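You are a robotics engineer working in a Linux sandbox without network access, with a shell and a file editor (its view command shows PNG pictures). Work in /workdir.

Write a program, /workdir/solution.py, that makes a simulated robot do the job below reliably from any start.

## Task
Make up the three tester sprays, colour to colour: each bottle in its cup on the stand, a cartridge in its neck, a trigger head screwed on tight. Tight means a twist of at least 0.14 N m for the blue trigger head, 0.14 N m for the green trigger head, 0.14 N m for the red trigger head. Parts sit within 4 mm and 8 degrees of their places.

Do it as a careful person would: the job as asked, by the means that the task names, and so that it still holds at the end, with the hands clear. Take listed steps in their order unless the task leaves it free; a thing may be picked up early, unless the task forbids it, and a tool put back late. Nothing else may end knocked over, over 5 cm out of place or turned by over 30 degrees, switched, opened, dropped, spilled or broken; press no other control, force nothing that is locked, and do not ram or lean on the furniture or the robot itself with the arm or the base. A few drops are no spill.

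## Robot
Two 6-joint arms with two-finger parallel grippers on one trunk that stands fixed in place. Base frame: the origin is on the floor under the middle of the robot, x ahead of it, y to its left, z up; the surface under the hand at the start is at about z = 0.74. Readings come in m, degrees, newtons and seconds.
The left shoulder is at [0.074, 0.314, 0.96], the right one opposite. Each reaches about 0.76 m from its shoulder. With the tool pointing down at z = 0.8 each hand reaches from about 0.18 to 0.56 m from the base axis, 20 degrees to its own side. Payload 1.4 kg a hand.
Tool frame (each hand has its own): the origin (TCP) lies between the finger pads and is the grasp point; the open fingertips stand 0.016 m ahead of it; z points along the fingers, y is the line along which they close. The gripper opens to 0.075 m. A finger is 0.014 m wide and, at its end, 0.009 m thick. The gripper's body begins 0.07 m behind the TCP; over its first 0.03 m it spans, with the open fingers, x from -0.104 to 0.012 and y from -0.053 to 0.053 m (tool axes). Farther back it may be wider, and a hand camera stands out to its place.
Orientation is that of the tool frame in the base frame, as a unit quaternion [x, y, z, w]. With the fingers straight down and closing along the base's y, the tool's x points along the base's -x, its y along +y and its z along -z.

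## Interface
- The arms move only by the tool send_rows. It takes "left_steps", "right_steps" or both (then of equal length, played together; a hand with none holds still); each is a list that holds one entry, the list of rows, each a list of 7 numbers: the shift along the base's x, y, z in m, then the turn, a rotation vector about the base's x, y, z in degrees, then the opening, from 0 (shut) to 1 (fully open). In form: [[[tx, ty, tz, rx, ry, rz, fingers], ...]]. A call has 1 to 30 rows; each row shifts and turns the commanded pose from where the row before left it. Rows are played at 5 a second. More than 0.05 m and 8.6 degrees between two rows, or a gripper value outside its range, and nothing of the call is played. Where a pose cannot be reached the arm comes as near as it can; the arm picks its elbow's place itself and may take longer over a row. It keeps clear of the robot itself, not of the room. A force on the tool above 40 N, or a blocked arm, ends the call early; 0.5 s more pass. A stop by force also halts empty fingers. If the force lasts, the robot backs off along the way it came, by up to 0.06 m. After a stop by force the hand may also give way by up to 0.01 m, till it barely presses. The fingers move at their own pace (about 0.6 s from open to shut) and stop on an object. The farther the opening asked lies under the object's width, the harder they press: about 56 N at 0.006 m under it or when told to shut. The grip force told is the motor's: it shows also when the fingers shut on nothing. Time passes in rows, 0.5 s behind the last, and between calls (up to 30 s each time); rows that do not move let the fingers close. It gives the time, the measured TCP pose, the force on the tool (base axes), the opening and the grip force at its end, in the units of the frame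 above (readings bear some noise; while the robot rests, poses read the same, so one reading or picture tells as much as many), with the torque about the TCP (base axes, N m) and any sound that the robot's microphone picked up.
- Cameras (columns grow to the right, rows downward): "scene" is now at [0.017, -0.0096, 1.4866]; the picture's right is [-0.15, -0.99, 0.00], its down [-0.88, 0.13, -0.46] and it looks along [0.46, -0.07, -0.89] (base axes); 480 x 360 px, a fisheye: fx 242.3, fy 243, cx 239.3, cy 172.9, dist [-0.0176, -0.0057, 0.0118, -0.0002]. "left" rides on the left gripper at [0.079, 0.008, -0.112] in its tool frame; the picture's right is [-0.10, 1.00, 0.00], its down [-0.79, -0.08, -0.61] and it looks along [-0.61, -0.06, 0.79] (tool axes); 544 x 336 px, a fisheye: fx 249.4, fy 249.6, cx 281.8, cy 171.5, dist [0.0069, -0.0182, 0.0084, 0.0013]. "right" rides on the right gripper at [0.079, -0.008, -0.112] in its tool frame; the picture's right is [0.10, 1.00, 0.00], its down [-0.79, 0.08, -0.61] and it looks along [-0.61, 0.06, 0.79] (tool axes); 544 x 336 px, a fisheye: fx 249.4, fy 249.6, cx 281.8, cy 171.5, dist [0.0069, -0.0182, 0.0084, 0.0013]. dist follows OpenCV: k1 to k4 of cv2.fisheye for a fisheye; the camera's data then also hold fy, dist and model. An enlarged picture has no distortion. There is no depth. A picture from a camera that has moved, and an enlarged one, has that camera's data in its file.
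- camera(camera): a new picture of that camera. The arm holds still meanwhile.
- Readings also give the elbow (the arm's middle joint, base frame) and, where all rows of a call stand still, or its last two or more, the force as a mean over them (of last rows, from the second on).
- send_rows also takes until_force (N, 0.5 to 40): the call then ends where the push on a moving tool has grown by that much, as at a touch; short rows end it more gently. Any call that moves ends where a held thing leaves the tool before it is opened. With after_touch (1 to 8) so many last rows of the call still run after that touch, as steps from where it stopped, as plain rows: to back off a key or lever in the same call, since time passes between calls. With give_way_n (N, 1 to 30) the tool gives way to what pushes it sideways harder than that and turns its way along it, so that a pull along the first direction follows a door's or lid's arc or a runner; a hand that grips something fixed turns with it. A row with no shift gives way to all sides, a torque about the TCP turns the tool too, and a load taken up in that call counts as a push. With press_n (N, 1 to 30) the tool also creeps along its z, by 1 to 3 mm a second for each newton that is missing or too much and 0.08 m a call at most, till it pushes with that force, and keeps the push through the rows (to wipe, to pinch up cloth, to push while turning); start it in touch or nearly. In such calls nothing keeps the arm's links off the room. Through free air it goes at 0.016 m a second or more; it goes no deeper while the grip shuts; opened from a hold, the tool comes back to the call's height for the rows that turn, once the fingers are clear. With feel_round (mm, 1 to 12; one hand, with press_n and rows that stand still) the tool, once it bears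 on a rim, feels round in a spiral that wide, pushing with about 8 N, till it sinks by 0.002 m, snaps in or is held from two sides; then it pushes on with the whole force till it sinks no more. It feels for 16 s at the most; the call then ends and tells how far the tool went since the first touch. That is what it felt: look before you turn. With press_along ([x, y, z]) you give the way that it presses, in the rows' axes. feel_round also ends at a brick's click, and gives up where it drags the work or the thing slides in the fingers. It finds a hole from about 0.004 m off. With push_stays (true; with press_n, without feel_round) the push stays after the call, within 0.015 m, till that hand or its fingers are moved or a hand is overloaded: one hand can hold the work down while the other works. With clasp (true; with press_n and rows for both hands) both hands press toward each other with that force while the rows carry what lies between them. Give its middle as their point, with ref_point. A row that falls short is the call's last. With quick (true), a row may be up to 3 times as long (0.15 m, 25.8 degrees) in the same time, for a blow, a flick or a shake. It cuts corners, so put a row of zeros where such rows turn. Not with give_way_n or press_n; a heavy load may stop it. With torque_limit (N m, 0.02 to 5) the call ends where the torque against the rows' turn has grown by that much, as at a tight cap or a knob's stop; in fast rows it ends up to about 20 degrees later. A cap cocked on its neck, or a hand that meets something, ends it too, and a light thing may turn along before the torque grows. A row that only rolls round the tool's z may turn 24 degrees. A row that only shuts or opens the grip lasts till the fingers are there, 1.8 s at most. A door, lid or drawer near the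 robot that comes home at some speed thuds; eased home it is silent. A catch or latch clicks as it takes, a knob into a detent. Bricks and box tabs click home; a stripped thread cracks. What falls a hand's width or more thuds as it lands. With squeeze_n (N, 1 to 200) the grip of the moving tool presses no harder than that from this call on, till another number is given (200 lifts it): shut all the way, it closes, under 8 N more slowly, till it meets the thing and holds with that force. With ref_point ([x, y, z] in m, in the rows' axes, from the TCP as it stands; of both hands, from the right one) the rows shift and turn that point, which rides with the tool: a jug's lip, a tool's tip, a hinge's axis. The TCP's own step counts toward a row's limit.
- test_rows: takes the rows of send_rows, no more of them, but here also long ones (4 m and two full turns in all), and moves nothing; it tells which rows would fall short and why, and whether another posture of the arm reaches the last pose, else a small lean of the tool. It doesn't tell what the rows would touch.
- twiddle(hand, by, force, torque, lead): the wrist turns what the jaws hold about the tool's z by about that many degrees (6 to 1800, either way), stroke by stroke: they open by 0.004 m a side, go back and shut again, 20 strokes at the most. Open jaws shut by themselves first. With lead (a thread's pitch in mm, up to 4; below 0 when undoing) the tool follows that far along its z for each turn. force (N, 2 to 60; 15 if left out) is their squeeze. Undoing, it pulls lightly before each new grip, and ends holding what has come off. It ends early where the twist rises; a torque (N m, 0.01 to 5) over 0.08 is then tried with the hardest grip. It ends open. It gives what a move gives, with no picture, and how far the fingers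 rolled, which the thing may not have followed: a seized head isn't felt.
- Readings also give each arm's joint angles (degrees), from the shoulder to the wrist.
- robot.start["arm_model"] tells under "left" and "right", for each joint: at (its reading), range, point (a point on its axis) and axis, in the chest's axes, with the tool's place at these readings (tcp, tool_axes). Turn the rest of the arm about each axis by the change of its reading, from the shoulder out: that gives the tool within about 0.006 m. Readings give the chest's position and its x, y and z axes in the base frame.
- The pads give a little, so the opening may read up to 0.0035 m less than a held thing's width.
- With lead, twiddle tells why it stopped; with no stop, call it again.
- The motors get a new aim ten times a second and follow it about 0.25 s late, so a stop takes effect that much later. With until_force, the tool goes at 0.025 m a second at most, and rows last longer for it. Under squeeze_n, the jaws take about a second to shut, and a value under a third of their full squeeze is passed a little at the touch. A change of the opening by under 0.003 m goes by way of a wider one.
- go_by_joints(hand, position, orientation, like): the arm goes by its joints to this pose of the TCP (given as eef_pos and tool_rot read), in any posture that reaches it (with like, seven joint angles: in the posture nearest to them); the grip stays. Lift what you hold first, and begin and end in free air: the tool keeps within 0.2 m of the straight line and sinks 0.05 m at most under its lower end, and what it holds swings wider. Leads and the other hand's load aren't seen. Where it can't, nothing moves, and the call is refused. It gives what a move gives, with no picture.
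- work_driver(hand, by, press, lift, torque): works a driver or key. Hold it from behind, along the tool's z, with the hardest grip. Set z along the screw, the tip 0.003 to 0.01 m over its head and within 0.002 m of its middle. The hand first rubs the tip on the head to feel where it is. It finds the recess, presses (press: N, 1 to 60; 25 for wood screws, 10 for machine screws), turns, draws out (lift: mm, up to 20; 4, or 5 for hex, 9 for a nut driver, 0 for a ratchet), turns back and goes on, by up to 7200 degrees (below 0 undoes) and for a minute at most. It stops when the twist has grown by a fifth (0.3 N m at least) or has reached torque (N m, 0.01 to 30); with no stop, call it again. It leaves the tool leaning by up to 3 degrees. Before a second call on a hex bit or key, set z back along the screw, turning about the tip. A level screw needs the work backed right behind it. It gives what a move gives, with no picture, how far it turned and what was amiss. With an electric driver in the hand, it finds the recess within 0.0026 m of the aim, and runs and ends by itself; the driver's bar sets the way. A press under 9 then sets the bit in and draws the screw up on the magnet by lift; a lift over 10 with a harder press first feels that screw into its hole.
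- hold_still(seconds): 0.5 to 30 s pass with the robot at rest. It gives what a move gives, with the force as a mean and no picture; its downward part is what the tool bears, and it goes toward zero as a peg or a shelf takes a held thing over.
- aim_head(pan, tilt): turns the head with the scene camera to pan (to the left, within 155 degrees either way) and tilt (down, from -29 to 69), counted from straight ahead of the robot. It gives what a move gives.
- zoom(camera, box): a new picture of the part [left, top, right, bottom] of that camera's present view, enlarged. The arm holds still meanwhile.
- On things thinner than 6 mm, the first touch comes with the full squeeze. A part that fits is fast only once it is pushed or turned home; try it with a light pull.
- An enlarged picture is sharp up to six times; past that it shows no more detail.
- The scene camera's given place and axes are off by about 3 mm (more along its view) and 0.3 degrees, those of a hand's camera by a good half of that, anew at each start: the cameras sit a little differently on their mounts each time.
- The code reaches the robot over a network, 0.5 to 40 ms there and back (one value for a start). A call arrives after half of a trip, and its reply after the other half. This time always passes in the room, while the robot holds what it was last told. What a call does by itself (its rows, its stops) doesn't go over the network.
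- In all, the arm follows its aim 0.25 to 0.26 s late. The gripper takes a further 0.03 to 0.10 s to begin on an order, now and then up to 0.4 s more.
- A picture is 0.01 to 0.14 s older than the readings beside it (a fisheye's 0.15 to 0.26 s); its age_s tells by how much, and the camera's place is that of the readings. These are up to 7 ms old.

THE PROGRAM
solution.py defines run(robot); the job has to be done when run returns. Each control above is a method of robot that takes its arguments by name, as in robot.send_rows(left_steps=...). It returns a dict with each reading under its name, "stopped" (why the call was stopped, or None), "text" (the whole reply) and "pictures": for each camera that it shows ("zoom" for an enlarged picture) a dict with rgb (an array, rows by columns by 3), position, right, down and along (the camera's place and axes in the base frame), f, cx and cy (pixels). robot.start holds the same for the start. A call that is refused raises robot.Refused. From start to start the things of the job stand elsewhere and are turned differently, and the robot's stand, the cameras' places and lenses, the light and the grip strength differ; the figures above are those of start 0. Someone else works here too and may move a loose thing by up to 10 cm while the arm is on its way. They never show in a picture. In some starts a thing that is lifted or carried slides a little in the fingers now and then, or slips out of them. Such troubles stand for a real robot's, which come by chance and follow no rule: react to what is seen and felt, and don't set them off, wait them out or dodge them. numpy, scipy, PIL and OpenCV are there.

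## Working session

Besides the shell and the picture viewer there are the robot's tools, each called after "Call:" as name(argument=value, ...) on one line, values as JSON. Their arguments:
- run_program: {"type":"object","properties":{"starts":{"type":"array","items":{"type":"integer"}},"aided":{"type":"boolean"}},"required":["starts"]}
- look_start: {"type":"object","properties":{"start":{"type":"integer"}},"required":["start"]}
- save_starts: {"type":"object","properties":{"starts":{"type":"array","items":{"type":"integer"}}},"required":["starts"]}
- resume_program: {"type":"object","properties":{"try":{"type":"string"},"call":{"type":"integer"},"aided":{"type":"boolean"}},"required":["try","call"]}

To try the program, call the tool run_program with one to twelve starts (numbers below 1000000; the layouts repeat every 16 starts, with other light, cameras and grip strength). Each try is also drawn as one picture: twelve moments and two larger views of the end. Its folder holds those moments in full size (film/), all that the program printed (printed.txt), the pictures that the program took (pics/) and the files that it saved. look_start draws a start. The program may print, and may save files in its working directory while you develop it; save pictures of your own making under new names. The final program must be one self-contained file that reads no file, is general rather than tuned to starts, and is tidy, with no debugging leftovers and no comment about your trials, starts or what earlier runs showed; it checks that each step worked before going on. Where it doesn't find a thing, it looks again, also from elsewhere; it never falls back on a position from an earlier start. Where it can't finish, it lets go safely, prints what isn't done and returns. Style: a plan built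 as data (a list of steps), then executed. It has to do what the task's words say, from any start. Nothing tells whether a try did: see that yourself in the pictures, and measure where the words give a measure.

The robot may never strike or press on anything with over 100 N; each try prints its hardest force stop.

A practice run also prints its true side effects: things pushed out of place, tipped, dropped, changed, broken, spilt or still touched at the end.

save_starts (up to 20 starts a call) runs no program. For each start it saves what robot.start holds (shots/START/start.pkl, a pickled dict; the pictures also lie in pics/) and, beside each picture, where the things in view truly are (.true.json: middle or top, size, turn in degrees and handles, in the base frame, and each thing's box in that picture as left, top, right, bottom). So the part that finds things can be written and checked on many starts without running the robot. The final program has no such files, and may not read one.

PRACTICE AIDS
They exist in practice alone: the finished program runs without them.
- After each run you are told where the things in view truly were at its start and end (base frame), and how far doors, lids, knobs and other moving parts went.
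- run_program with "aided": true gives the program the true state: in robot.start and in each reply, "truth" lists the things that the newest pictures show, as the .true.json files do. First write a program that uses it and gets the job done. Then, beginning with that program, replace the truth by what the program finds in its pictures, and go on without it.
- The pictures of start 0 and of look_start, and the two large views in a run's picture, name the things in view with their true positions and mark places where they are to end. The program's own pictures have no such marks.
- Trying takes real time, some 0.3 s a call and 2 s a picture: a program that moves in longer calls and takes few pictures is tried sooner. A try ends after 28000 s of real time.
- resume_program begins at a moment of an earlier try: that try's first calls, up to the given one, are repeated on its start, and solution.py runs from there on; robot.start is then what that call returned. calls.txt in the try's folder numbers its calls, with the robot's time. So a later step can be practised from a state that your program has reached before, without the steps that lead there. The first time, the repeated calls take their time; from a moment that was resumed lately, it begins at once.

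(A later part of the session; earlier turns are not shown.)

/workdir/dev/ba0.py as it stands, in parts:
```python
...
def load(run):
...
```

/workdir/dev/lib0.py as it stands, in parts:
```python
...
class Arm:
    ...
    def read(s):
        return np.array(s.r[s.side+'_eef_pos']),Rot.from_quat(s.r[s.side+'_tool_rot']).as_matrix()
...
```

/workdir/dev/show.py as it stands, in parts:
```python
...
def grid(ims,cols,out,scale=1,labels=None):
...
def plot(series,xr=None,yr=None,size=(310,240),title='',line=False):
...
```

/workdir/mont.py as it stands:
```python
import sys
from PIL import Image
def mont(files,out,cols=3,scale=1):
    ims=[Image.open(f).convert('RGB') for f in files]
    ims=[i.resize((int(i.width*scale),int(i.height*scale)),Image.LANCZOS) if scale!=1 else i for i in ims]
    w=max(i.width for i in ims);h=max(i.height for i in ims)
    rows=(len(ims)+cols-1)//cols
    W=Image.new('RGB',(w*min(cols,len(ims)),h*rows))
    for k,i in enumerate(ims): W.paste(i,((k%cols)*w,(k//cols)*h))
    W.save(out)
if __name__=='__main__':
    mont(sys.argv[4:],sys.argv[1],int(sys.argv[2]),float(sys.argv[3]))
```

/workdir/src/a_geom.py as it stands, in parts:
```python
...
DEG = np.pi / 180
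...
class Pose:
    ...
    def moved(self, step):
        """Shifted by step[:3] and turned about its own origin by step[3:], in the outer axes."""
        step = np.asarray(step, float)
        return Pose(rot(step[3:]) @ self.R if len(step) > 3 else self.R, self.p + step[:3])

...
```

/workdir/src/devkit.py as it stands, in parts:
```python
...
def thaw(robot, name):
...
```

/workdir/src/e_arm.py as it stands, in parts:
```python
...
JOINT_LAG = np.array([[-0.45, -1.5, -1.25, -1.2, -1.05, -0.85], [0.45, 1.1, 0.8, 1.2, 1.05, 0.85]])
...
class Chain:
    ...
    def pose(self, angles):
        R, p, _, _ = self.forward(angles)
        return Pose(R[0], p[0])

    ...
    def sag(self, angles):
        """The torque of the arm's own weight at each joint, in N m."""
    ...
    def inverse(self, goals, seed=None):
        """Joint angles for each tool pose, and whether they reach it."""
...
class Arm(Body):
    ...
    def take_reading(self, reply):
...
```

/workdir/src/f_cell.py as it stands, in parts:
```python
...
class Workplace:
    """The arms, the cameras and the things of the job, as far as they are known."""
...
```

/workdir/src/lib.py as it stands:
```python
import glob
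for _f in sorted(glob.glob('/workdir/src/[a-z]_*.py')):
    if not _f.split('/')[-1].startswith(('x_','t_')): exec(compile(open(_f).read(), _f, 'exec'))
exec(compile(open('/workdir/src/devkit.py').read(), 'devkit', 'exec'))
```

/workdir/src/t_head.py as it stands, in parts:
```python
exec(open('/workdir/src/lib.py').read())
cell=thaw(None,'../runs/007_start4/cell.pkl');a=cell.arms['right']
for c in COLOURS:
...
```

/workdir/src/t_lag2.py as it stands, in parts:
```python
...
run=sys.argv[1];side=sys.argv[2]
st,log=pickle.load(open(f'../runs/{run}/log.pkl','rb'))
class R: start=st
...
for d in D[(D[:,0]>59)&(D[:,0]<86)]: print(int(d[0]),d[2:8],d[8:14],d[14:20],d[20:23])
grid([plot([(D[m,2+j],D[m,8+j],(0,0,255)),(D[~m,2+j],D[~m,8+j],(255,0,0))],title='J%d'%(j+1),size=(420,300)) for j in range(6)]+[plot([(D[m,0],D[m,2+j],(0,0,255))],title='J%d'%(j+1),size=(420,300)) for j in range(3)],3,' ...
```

```bash
cd /workdir/runs; d=$(ls -d 0* | tail -1); echo $d; cut -c1-260 $d/printed.txt | head -80
```

```text
009_start4
         creep [-0.57  1.71 -3.86  0.46  0.49  0.21]
         creep [-0.59  0.24 -0.06  0.19  0.23 -0.2 ]
  look 1 right [] 613s
    part moved by [-2.77  2.58  0.01  0.17 -0.12 -0.56] [1.  2.3 0.3] dyaw 1 lean 0.3/0
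         creep [-0.68  0.56 -0.43 -0.2  -0.13  0.51]
  look 2 right [] 618s
    part moved by [-0.08 -0.37 -0.21  0.14  0.12 -0.12] [1.  2.3 0.3] dyaw 1 lean 0.2/0
    at grip [-0.56  0.41  1.53 -0.23 -0.16  0.34]
    gap 34.7 [-0.56  0.41  1.03 -0.24 -0.14  0.34] 52.9
    gap 34.7
         creep [ 3.51  2.34  3.86  0.76 -0.91 -0.35]
         creep [ 1.09  1.79  3.13  0.64 -0.55  0.24]
         creep [ 1.21  1.29  3.24  0.63 -0.52  0.3 ]
         creep [-2.61 -1.53  1.55  0.12  0.13  0.2 ]
         creep [-2.65 -1.86  1.75  0.1   0.14  0.29]
         creep [-1.7  -1.75  3.13  0.1  -0.08  0.43]
  look 3 right+leftZ [sta:65 gbot:54 rbot:68 ghea:89] 654s
    miss [ -2.83   0.17 -10.77] sd [1.19 1.67 0.36 0.75 0.56 0.94] slid [-0.    0.18  0.03 -0.28 -0.22  0.04] [ 0.3  2.7 -0.8] dyaw -0 lean 0.8/1
         creep [-1.06  2.85  0.14  0.12 -0.27 -0.06]
         creep [ 1.18 -0.02 -0.04  0.1  -0.25 -0.38]
         creep [ 1.11  0.23  0.05  0.07 -0.34  0.18]
         creep [-0.37  0.08 -0.22  0.01 -0.12  0.29]
  look 4 right+leftZ [sta:52 gbot:52 ghea:87] 668s
    miss [0.69 0.3  0.29] sd [0.93 1.39 0.32 0.62 0.44 0.86] slid [-0.06  0.02  0.03 -0.07  0.05 -0.01] [-0.2  3.2 -0.9] dyaw -0 lean 0.1/0
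    sink 100 [ 1.11  1.17 -0.08 -0.    0.15 -0.19] [5.4, 3.1, 2.8]
100 hd 44.6 z 979.7 [ 0.69  1.03 -0.08] F [5.4, 3.1, 2.8] T [-0.05, 0.08, 0.05] gap 34.7 ([0.44, -0.001, 0.964], -45.0, 1) ([0.446, 0.007, 0.817], -73.0, 0) ([0.442, 0.005, 0.76], -72.0, 0)
    sink 80 [ 0.28  0.9  -1.22 -0.06  0.2  -0.14] [6.2, 3.3, 1.7]
80 hd 44.6 z 958.6 [-0.13  0.75 -1.22] F [6.2, 3.3, 1.7] T [-0.02, 0.09, 0.09] gap 34.7 ([0.439, -0.001, 0.942], -45.0, 1) ([0.446, 0.007, 0.817], -73.0, 0) ([0.442, 0.005, 0.76], -72.0, 0)
    sink 50 [-0.35  0.97  3.54  0.35 -0.08 -0.24] [1.6, -0.2, 1.9]
50 hd 44.5 z 933.4 [-0.77  0.83  3.54] F [1.6, -0.2, 1.9] T [-0.01, 0.07, 0.08] gap 34.7 ([0.439, -0.001, 0.918], -45.0, 0) ([0.446, 0.007, 0.817], -73.0, 0) ([0.442, 0.005, 0.76], -72.0, 0)
    sink 25 [-0.03  1.54  7.96  0.65 -0.48 -0.2 ] [0.6, -0.8, 2.3]
25 hd 44.6 z 912.9 [-0.45  1.4   7.96] F [0.6, -0.8, 2.3] T [-0.04, 0.09, 0.11] gap 34.7 ([0.439, 0.0, 0.898], -45.0, 0) ([0.447, 0.007, 0.817], -73.0, 0) ([0.442, 0.005, 0.76], -72.0, 0)
ccw hd 99.3 z 912.6 [-0.51 -2.01  7.75] F [-6.9, -2.1, -1.4] T [-0.05, -0.08, -0.07] gap 34.7 ([0.449, -0.006, 0.897], 9.0, 1) ([0.447, 0.007, 0.817], -73.0, 0) ([0.442, 0.005, 0.76], -72.0, 0)
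frozen cell.pkl at call 31
    sink 15 [ 6.   -1.78  8.33  0.01 -1.08 54.83] [0.7, 1.1, 2.6]
15 hd 99.6 z 903.2 [ 1.37 -0.82  8.33] F [0.7, 1.1, 2.6] T [-0.12, 0.1, -0.08] gap 34.7 ([0.452, -0.005, 0.888], 10.0, 1) ([0.447, 0.007, 0.817], -73.0, 1) ([0.442, 0.005, 0.76], -72.0, 0)
    sink 10 [ 6.15 -1.68  7.31  0.01 -1.22 54.84] [0.0, -0.7, 3.1]
10 hd 99.6 z 897.2 [ 1.53 -0.72  7.31] F [0.0, -0.7, 3.1] T [-0.13, 0.09, -0.06] gap 34.7 ([0.452, -0.005, 0.882], 10.0, 2) ([0.447, 0.007, 0.817], -73.0, 1) ([0.442, 0.005, 0.76], -72.0, 0)
    sink 6 [ 7.27 -0.98  8.17  0.02 -1.36 54.85] [-0.1, 0.6, 2.5]
6 hd 99.6 z 894.0 [ 2.65 -0.01  8.17] F [-0.1, 0.6, 2.5] T [-0.11, 0.07, -0.02] gap 34.7 ([0.453, -0.004, 0.879], 10.0, 2) ([0.448, 0.007, 0.817], -73.0, 1) ([0.442, 0.005, 0.76], -72.0, 0)
    sink 3 [ 7.18 -1.47  9.27  0.01 -1.37 54.8 ] [0.4, -0.1, 2.9]
3 hd 99.6 z 892.1 [ 2.57 -0.51  9.27] F [0.4, -0.1, 2.9] T [-0.09, 0.09, -0.04] gap 34.7 ([0.453, -0.005, 0.877], 10.0, 2) ([0.448, 0.007, 0.817], -73.0, 1) ([0.442, 0.005, 0.76], -72.0, 0)
    sink 0 [ 6.71 -1.58  8.6   0.01 -1.24 54.82] [-1.1, 0.7, 2.1]
0 hd 99.6 z 888.5 [ 2.09 -0.61  8.6 ] F [-1.1, 0.7, 2.1] T [-0.1, 0.09, -0.06] gap 34.7 ([0.452, -0.005, 0.874], 10.0, 2) ([0.448, 0.007, 0.817], -73.0, 1) ([0.442, 0.005, 0.76], -72.0, 0)
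    sink -3 [ 8.14 -0.68  8.54  0.01 -1.44 54.83] [0.6, -0.4, 2.3]
-3 hd 99.6 z 885.4 [3.52 0.29 8.55] F [0.6, -0.4, 2.3] T [-0.09, 0.09, -0.08] gap 34.7 ([0.454, -0.004, 0.871], 10.0, 2) ([0.449, 0.007, 0.817], -73.0, 2) ([0.442, 0.005, 0.76], -72.0, 0)
  look 5 right+leftZ [gbot:50 ghea:80] 707s
cw hd 85.2 z 875.5 [-1.23  2.33 -0.51] F [7.0, 2.8, 1.6] T [-0.03, 0.12, 0.11] gap 34.7 ([0.446, -0.004, 0.86], -5.0, 0) ([0.447, 0.006, 0.817], -77.0, 0) ([0.442, 0.005, 0.76], -72.0, 0)
cw hd 70.2 z 875.8 [-0.39  2.46 -0.21] F [7.6, 3.2, 0.9] T [-0.05, 0.11, 0.1] gap 34.7 ([0.443, -0.004, 0.86], -20.0, 0) ([0.447, 0.006, 0.817], -77.0, 0) ([0.442, 0.005, 0.76], -72.0, 0)
cw hd 55.4 z 875.4 [-0.28  2.42 -0.63] F [6.9, 3.2, 0.2] T [-0.03, 0.07, 0.16] gap 34.7 ([0.441, -0.002, 0.86], -35.0, 0) ([0.447, 0.007, 0.817], -77.0, 0) ([0.442, 0.005, 0.76], -72.0, 0)
cw hd 40.2 z 875.6 [ 0.41  2.54 -0.39] F [6.2, 3.8, 1.1] T [-0.05, 0.13, 0.15] gap 34.7 ([0.439, 0.0, 0.86], -50.0, 0) ([0.447, 0.007, 0.817], -77.0, 0) ([0.442, 0.005, 0.76], -72.0, 0)
cw hd 25.3 z 880.1 [0.55 1.41 4.03] F [-3.6, -4.0, -2.3] T [0.08, -0.14, 0.11] gap 34.7 ([0.437, 0.002, 0.865], -65.0, 0) ([0.447, 0.006, 0.823], -77.0, 0) ([0.442, 0.005, 0.76], -72.0, 0)
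cw hd 10.2 z 882.4 [0.42 0.96 6.41] F [-3.5, -5.4, -2.7] T [0.08, -0.12, 0.12] gap 34.7 ([0.436, 0.004, 0.868], -80.0, 0) ([0.447, 0.006, 0.825], -77.0, 0) ([0.442, 0.005, 0.76], -72.0, 0)
cw hd -5.0 z 882.4 [0.96 0.33 6.35] F [-3.4, -6.4, -1.6] T [0.04, -0.11, 0.12] gap 34.7 ([0.436, 0.007, 0.868], -95.0, 0) ([0.447, 0.006, 0.826], -77.0, 0) ([0.442, 0.005, 0.76], -72.0, 0)
cw hd -19.9 z 882.7 [ 0.62 -0.61  6.64] F [-4.6, -7.8, -2.5] T [0.06, -0.07, 0.11] gap 34.7 ([0.436, 0.01, 0.868], -110.0, 0) ([0.447, 0.006, 0.826], -77.0, 0) ([0.442, 0.005, 0.76], -72.0, 0)
  look 6 right+leftZ [sta:66 gbot:50 ghea:88] 742s
open hd -19.5 z 883.7 [ 0.82 -1.01  7.17] F [-0.5, -0.9, 0.0] T [0.02, -0.03, 0.01] gap 60.5 ([0.437, 0.01, 0.859], -108.0, 0) ([0.447, 0.006, 0.817], -75.0, 0) ([0.442, 0.005, 0.76], -72.0, 0)
real time 747 {'send_rows': 112, 'camera': 14, 'zoom': 10} cpu 9
```

```bash
cd /workdir/src && cat > t_lag3.py <<'E'
exec(open('/workdir/src/lib.py').read())
sys.path.insert(0,'../dev');from show import plot,grid
def collect(run,side,frozen=None):
    st,log=pickle.load(open(f'../runs/{run}/log.pkl','rb'))
    class R: start=st
    a=(thaw(None,frozen) if frozen else Workplace(R)).arms[side];ch=a.chain
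    q=a.sent;cmd=ch.pose(q);D=[];prev=a.angles;play=a.angles.copy();way=np.zeros(6);run_=np.zeros(6)
    for i,(n,kw,r) in enumerate(log):
        if n=='send_rows' and side+'_steps' in kw:
            rows=np.array(kw[side+'_steps'][0]);run_[:]=0
            for w in rows:
                cmd=cmd.moved(w[:6]*np.repeat([1,DEG],3));q=ch.inverse([cmd],q)[0][0]
                new=np.clip(play,q-JOINT_LAG[1],q-JOINT_LAG[0]);d=new-play;play=new
                run_=np.where(d*run_<0,d,run_+d)
            a.take_reading(r);play=a.angles.copy()
            if abs(r[side+'_force'][2])<4.5: D.append(np.r_[run_,q-a.angles,ch.sag(a.angles)])
    return np.array(D)
S=[(collect('007_start4','left'),(0,0,255)),(np.r_[collect('007_start4','right'),collect('009_start4','right','../runs/007_start4/cell.pkl')],(255,0,0))]
grid([plot([(D[m,12+j]+(j==0)*np.random.rand(m.sum()),D[m,6+j],c) for D,c in S for m in [np.abs(D[:,j])>0.8]],yr=(-3,3),title='J%d lag vs sag'%(j+1),size=(420,360)) for j in range(6)],3,'/tmp/a.png')
E
python3 t_lag3.py; tail -3 ../runs/009_start4/calls.txt | cut -c1-200;  cd ../runs/009_start4; python3 ../../mont.py /tmp/b.png 2 0.8 look004.jpg look006.jpg
```

```text
309 558.1 s camera
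310 558.2 s zoom
311 561.1 s send_rows
```

View /tmp/a.png

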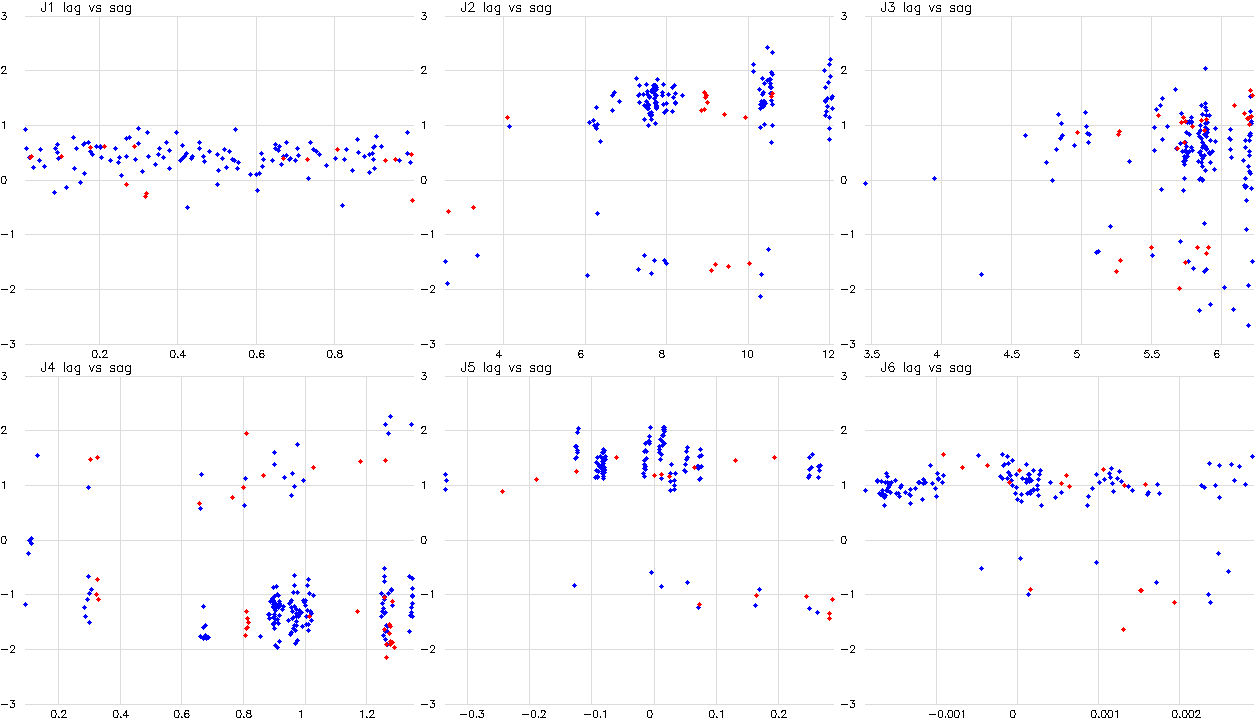

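View /tmp/b.png

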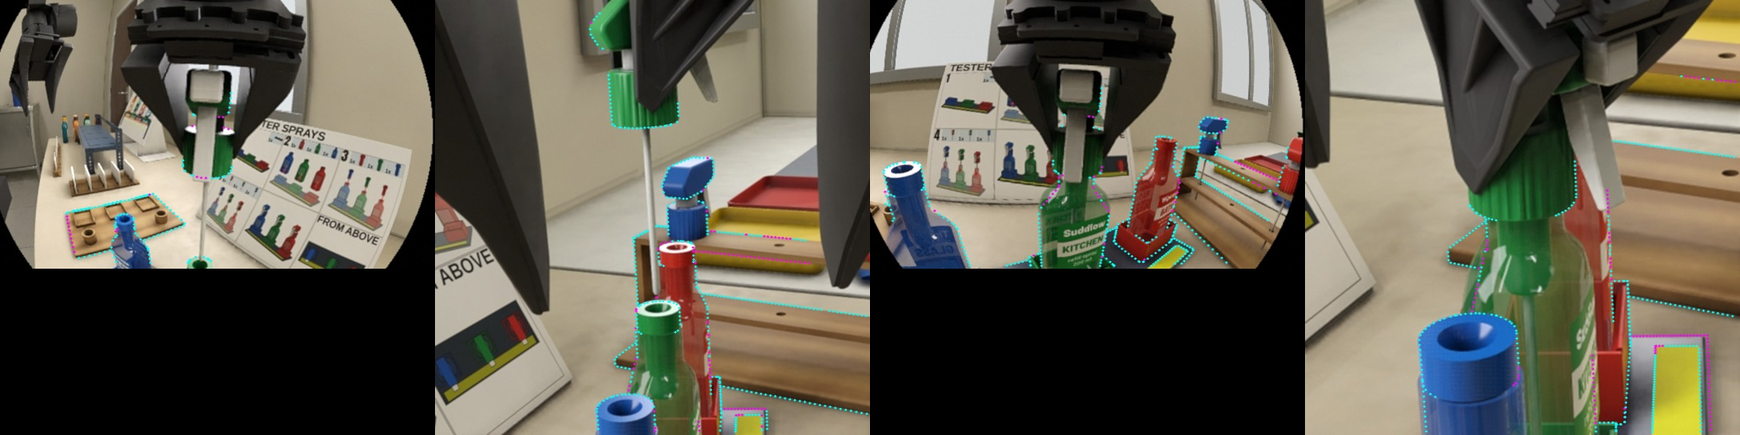

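```bash
cd /workdir; ls; ls src runs; wc -l src/*.py; cat build.sh src/build.sh 2>/dev/null
```

```text
__pycache__
dev
kin0.py
mont.py
pics
runs
shots
solution.py
src
start0
tab.py
runs:
002_start1
003_start4
004_start4
005_start4
006_start4
006_start7
007_start4
008_start4
009_start4

src:
a_geom.py
b_shapes.py
build.sh
c_belief.py
d_vision.py
devkit.py
e_arm.py
f_cell.py
g_job.py
lib.py
t_find.py
t_head.py
t_lag.py
t_lag2.py
t_lag3.py
t_park.py
x_1.py
x_2.py
x_3.py
  122 src/a_geom.py
  136 src/b_shapes.py
   86 src/c_belief.py
  281 src/d_vision.py
   95 src/devkit.py
  228 src/e_arm.py
  110 src/f_cell.py
  215 src/g_job.py
    4 src/lib.py
   13 src/t_find.py
   11 src/t_head.py
   17 src/t_lag.py
   18 src/t_lag2.py
   19 src/t_lag3.py
    6 src/t_park.py
   16 src/x_1.py
   27 src/x_2.py
   26 src/x_3.py
 1430 total
#!/bin/bash
# build.sh x_file : development build with an experiment as run()
cd /workdir/src; cat $(ls [a-w]_*.py | grep -v '^t_') devkit.py $1 > ../solution.py; python3 -m py_compile ../solution.py && wc -l ../solution.py
```

```bash
cd /workdir/src; cat a_geom.py b_shapes.py c_belief.py
```

```text
"""Makes up three tester sprays: bottles into cups, cartridges into necks, trigger heads screwed on.

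Known shapes are fitted to the edges in the pictures. One Gaussian belief holds the errors of all
things, cameras and arms together, so every look also calibrates the arm that takes it.
"""
import itertools

import cv2
import numpy as np
from scipy.linalg import block_diag
from scipy.optimize import nnls
from scipy.spatial import ConvexHull
from scipy.spatial.transform import Rotation

MM = 0.001
DEG = np.pi / 180
UP = np.array([0.0, 0.0, 1.0])
COUNTER = 0.74
COLOURS = ('blue', 'green', 'red')


class Trouble(Exception):
    """A step did not work as it should."""


# ---------------------------------------------------------------- poses

def unit(v):
    return v / np.maximum(np.linalg.norm(v, axis=-1, keepdims=True), 1e-12)


def rot(vector):
    return Rotation.from_rotvec(vector).as_matrix()


def rot_z(degrees):
    return rot(UP * degrees * DEG)


def rotvec(matrix):
    return Rotation.from_matrix(matrix).as_rotvec()


def wrap(degrees, period=360.0):
    return (degrees + period / 2) % period - period / 2


def bearing(vector):
    return np.arctan2(vector[1], vector[0]) / DEG


def mm(x=0.0, y=0.0, z=0.0):
    return np.array([x, y, z], float) * MM


def spread(shift, turn):
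    """Six standard deviations, from mm and degrees (one number for all axes, or three)."""
    return np.r_[np.ones(3) * shift * MM, np.ones(3) * turn * DEG]


def lever(arm):
    """Turns a small motion (shift, turn) of one point into that of the point `arm` farther on."""
    matrix = np.eye(6)
    matrix[:3, 3:] = np.cross(np.eye(3), arm).T
    return matrix


class Pose:
    """A rigid placement: rotation matrix R and position p."""

    def __init__(self, R=None, p=(0, 0, 0)):
        self.R = np.eye(3) if R is None else np.array(R, float)
        self.p = np.array(p, float)

    def __matmul__(self, other):
        return Pose(self.R @ other.R, self.R @ other.p + self.p)

    def inv(self):
        return Pose(self.R.T, -self.R.T @ self.p)

    def apply(self, points):
        return np.asarray(points, float) @ self.R.T + self.p

    def moved(self, step):
        """Shifted by step[:3] and turned about its own origin by step[3:], in the outer axes."""
        step = np.asarray(step, float)
        return Pose(rot(step[3:]) @ self.R if len(step) > 3 else self.R, self.p + step[:3])

    def raised(self, millimetres):
        return self.moved(mm(z=millimetres))

    def minus(self, other):
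        return np.r_[self.p - other.p, rotvec(self.R @ other.R.T)]

    def turned(self, degrees, about):
        """Turned about the vertical through the point `about`."""
        return Pose(rot_z(degrees) @ self.R, rot_z(degrees) @ (self.p - about) + about)

    def line_to(self, goal, stride, turn=4.0):
        """Poses on the straight way to `goal`, at most `stride` mm and `turn` degrees apart."""
        step = goal.minus(self)
        count = int(max(np.linalg.norm(step[:3]) / MM / stride, np.linalg.norm(step[3:]) / DEG / turn)) + 1
        return [self.moved(step * (k + 1) / count) for k in range(count)]

    @property
    def yaw(self):
        return bearing([self.R[0, 0] + self.R[1, 1], self.R[1, 0] - self.R[0, 1]])

    @property
    def lean(self):
        return np.arccos(np.clip(self.R[2, 2], -1, 1)) / DEG


def upright(p, yaw=0.0):
    return Pose(rot_z(yaw), p)


def tool_axes(heading, tilt):
    """Fingers leaning `tilt` degrees from straight down toward `heading`, closing level."""
    return rot_z(heading) @ rot([0, (180 - tilt) * DEG, 0])


# ---------------------------------------------------------------- shapes, in mm

RGB = {
    'counter': (180, 170, 150), 'wood': (140, 105, 65), 'plate': (55, 60, 70), 'yellow': (190, 190, 30),
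    'red': (165, 35, 30), 'green': (30, 105, 45), 'blue': (35, 70, 150), 'white': (190, 188, 182),
    'clear red': (165, 65, 65), 'clear green': (65, 120, 70), 'clear blue': (70, 90, 160), 'robot': (40, 40, 40),
}
SHEEN = {'red': 110, 'green': 90, 'blue': 110}

CUP_RIM = 31.7
BOTTLE_TOP = 136.0
FLANGE = 41.5
CARTRIDGE_TOP = 53.0
COLLAR_TOP = 29.4
HEAD_TOP = 67.0
TUBE = 98.0

SLOTS = {  # kind of part: the fixture that it stands on, and its three places there
    'cup': ('stand', [(x, 5.9, 9) for x in (-118, 0, 118)]),
    'bottle': ('board', [(-38, y, 8) for y in (-90, 0, 90)]),
    'cartridge': ('board', [(50, y, 8) for y in (-90, 0, 90)]),
    'head': ('rack', [(0, y, 112) for y in (-90, 0, 90)]),
}


class Solid:
    """A convex solid of one colour. Only traced solids are fitted; the others merely hide things."""

    def __init__(self, corners, colour, traced=True):
        self.corners = np.asarray(corners, float) * MM
        self.colour, self.traced, self.clear = colour, traced, colour.startswith('clear')
        hull = ConvexHull(self.corners)
        _, first, face = np.unique(hull.equations.round(6) + 0.0, axis=0, return_index=True, return_inverse=True)
        self.planes, face = hull.equations[first], face.ravel()
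        self.edges = np.array([
            (*np.delete(hull.simplices[a], k), face[a], face[b])
            for a in range(len(face)) for k, b in enumerate(hull.neighbors[a]) if a < b and face[a] != face[b]])
        self.centre = (self.corners.min(0) + self.corners.max(0)) / 2
        self.radius = np.linalg.norm(self.corners - self.centre, axis=1).max()

    def outline(self, eye):
        """Edges between faces that look toward the eye and faces that look away."""
        front = self.planes[:, :3] @ eye + self.planes[:, 3] > 0
        return self.edges[front[self.edges[:, 2]] != front[self.edges[:, 3]], :2]

    def distance(self, points):
        return (points @ self.planes[:, :3].T + self.planes[:, 3]).max(-1)

    def depth(self, eye, rays):
        """Distance along each unit ray to the solid, inf where it misses."""
        depth = np.full(len(rays), np.inf)
        to_centre = self.centre - eye
        near = to_centre @ to_centre - np.maximum(rays @ to_centre, 0) ** 2 < self.radius ** 2
        if near.any():
            slope = rays[near] @ self.planes[:, :3].T
            t = -(self.planes[:, :3] @ eye + self.planes[:, 3]) / np.where(np.abs(slope) < 1e-12, 1e-12, slope)
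            enter = np.where(slope < 0, t, -np.inf).max(1)
            leave = np.where(slope >= 0, t, np.inf).min(1)
            depth[near] = np.where((enter < leave) & (enter > 0), enter, np.inf)
        return depth


def box(x, y, z, at=(0, 0)):
    """Corners of a box; each of x, y, z is a range or a half width."""
    x, y, z = (side if isinstance(side, tuple) else (-side, side) for side in (x, y, z))
    return [(at[0] + a, at[1] + b, c) for a in x for b in y for c in z]


def ring(radius, z, at=(0, 0), flats=(0, 0)):
    """Corners of a circle, drawn out to a rounded rectangle by `flats`."""
    angles = (np.arange(28) + 0.5) * 2 * np.pi / 28
    way = np.c_[np.cos(angles), np.sin(angles)]
    return [(*point, z) for point in at + radius * way + np.sign(way) * flats]


def drum(radius, low, high, at=(0, 0)):
    return ring(radius, low, at) + ring(radius, high, at)


def slab(profile, half_width, bevel):
    """Corners of an (x, z) profile drawn out along y, with bevelled edges."""
    profile = np.array(profile, float)
    normal = unit(np.roll(profile, -1, 0) - profile)[:, ::-1] * [1, -1]
    normal *= np.sign(np.sum(normal * (profile.mean(0) - profile)))
    before = np.roll(normal, 1, 0)
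    inner = profile + bevel * (normal + before) / (1 + np.sum(normal * before, 1))[:, None]
    layers = [(inner - bevel * normal, half_width - bevel), (inner - bevel * before, half_width - bevel),
              (inner, half_width)]
    return [(x, y, z) for outline, half in layers for x, z in outline for y in (-half, half)]


def fixture_shape(name):
    if name == 'stand':
        return [Solid(box(160, 55, (0, 9)), 'plate'), Solid(box(150, (-51.1, -31.4), (9, 9.2)), 'yellow')]
    if name == 'board':
        holders = [drum(15, 8, 32, slot[:2]) for slot in SLOTS['cartridge'][1]]
        frames = [box(35, 27, (8, 17), slot[:2]) for slot in SLOTS['bottle'][1]]
        return [Solid(corners, 'wood') for corners in [box(85, 135, (0, 8))] + holders + frames]
    shelves = [box(21.9, 135.6, (top - 5.9, top)) for top in (48.5, 112)]
    posts = [box(21.9, 4, (8, 112), (0, y)) for y in (-131.6, 131.6)]
    return [Solid(corners, 'wood') for corners in [box(60, 140, (0, 7.7))] + shelves + posts]


def part_shape(kind, colour):
    if kind == 'cup':
        wall = [(0, 0), (0, CUP_RIM), (2.4, CUP_RIM), (4.65, CUP_RIM - 7), (4.65, 0)]
        ends = [[(s * (33.3 - d), y, z) for d, z in wall for y in (-25.7, 25.7)] for s in (-1, 1)]
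        sides = [[(x, s * (25.7 - d), z) for d, z in wall for x in (-33.3, 33.3)] for s in (-1, 1)]
        return [Solid(corners, colour) for corners in ends + sides]
    if kind == 'bottle':
        belly = ring(11, 0, flats=(15.9, 8.2)) + ring(11, 95.6, flats=(15.9, 8.2)) + ring(14.5, 115.8)
        return [Solid(corners, 'clear ' + colour) for corners in (belly, drum(13.2, 115.8, BOTTLE_TOP))]
    if kind == 'cartridge':
        return [Solid(drum(12.3, FLANGE, CARTRIDGE_TOP), colour), Solid(drum(9.5, 0, FLANGE), colour)]
    collar = drum(17.2, 0, COLLAR_TOP) + drum(18, 1, COLLAR_TOP - 1)
    body = [(-24.2, 48.6), (-24.2, 53.7), (-9.4, HEAD_TOP), (36, HEAD_TOP), (36, 49.3), (11.9, 40.6), (-19.5, 40.6)]
    trigger = [(x, y, z) for x, z in ((24, 42), (33, 42), (39, 15), (36, 15)) for y in (-5, 5)]
    white = [drum(9, COLLAR_TOP, 40.6), box((36, 47), 7, (49, 63)), trigger, drum(2, -TUBE, 0)]
    return [Solid(collar, colour), Solid(slab(body, 11.8, 1.6), colour)] + [Solid(c, 'white', False) for c in white]


def hand_shape(gap):
    """What the gripper hides in a picture, in its tool frame."""
    finger = [(9, -2, 19), (-9, -2, 19), (0, 9, 19), (15, -2, -72), (15, 34, -72), (-85, -2, -72), (-85, 34, -72)]
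    fingers = [[(x, side * (gap / 2 + y), z) for x, y, z in finger] for side in (-1, 1)]
    return [Solid(corners, 'robot', False) for corners in fingers + [box((-106, 22), 75, (-200, -66))]]


def hand_balls(gap):
    """Balls (x, y, z, radius) that cover fingers, gripper and camera, in the tool frame and in m."""
    finger = [(0, 4, 9, 7), (-4, 7, -8, 11), (-10, 10, -26, 17), (-20, 14, -50, 24), (-55, 14, -55, 22)]
    balls = [(x, side * (gap / 2 + y), z, r) for x, y, z, r in finger for side in (-1, 1)]
    balls += [(x, y, -88, 25) for x in (-10, -45, -85) for y in (-38, 0, 38)]
    return np.array(balls + [(-44, 0, -135, 50), (30, 0, -122, 12), (52, 0, -118, 12), (82, 0, -116, 22)]) * MM


# ---------------------------------------------------------------- what is believed about places

class Body:
    """Solids that move together. `local` is their pose on the `anchor` that they ride on, if any."""

    def __init__(self, name, solids=(), local=None, anchor=None):
        self.name, self.solids, self.local, self.anchor = name, solids, local or Pose(), anchor
        self.slots = None

    @property
    def pose(self):
        return self.local if self.anchor is None else self.anchor.pose @ self.local

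    def rides_on(self, other):
        return self is other or (self.anchor is not None and self.anchor.rides_on(other))

    def twist(self):
        """The body's motion, taken at the base origin, for a unit of each of its own errors."""
        axes = np.eye(3) if self.anchor is None else self.anchor.pose.R
        return lever(-self.pose.p) @ block_diag(axes, axes)

    @property
    def state(self):
        return self.local

    @state.setter
    def state(self, state):
        self.local = state

    def nudge(self, step):
        self.local = self.local.moved(step)


class Belief:
    """One Gaussian over the errors of all bodies."""

    def __init__(self):
        self.bodies, self.cov = [], np.zeros((0, 0))

    def add(self, body, deviations):
        body.slots = np.arange(len(self.cov), len(self.cov) + len(deviations))
        self.bodies.append(body)
        self.cov = block_diag(self.cov, np.diag(np.square(deviations)))
        return body

    def twist(self, body):
        twist = np.zeros((6, len(self.cov)))
        while body is not None:
            twist[:, body.slots] = body.twist()
            body = body.anchor
        return twist

    def doubt(self, body, other, point):
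        """How errors move `body` against `other` at `point`, and the covariance of that motion."""
        twist = lever(point) @ (self.twist(body) - self.twist(other))
        return twist, twist @ self.cov @ twist.T

    def nudge(self, step):
        for body in self.bodies:
            body.nudge(step[body.slots])

    def fade(self, slots, keep, deviations):
        """Keeps only the share `keep` of what is known about these errors."""
        self.cov[slots] *= np.reshape(keep, (-1, 1))
        self.cov[:, slots] *= keep
        self.cov[slots, slots] += (1 - np.square(keep)) * np.square(deviations)

    def loosen(self, body, deviations, pivot=None):
        """The body may have moved by so much, turning about `pivot` (in its anchor's frame)."""
        matrix = lever(np.zeros(3) if pivot is None else body.local.p - pivot)
        self.cov[np.ix_(body.slots, body.slots)] += matrix @ np.diag(np.square(deviations)) @ matrix.T

    def put(self, body, anchor, local, deviations, pivot=None):
        body.anchor, body.local = anchor, local
        self.fade(body.slots, 0.0, 0.0)
        self.loosen(body, deviations, pivot)

    def save(self):
        return self.cov.copy(), [(body.anchor, body.state) for body in self.bodies]

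    def restore(self, saved):
        self.cov = saved[0].copy()
        for body, (anchor, state) in zip(self.bodies, saved[1]):
            body.anchor, body.state = anchor, state
```

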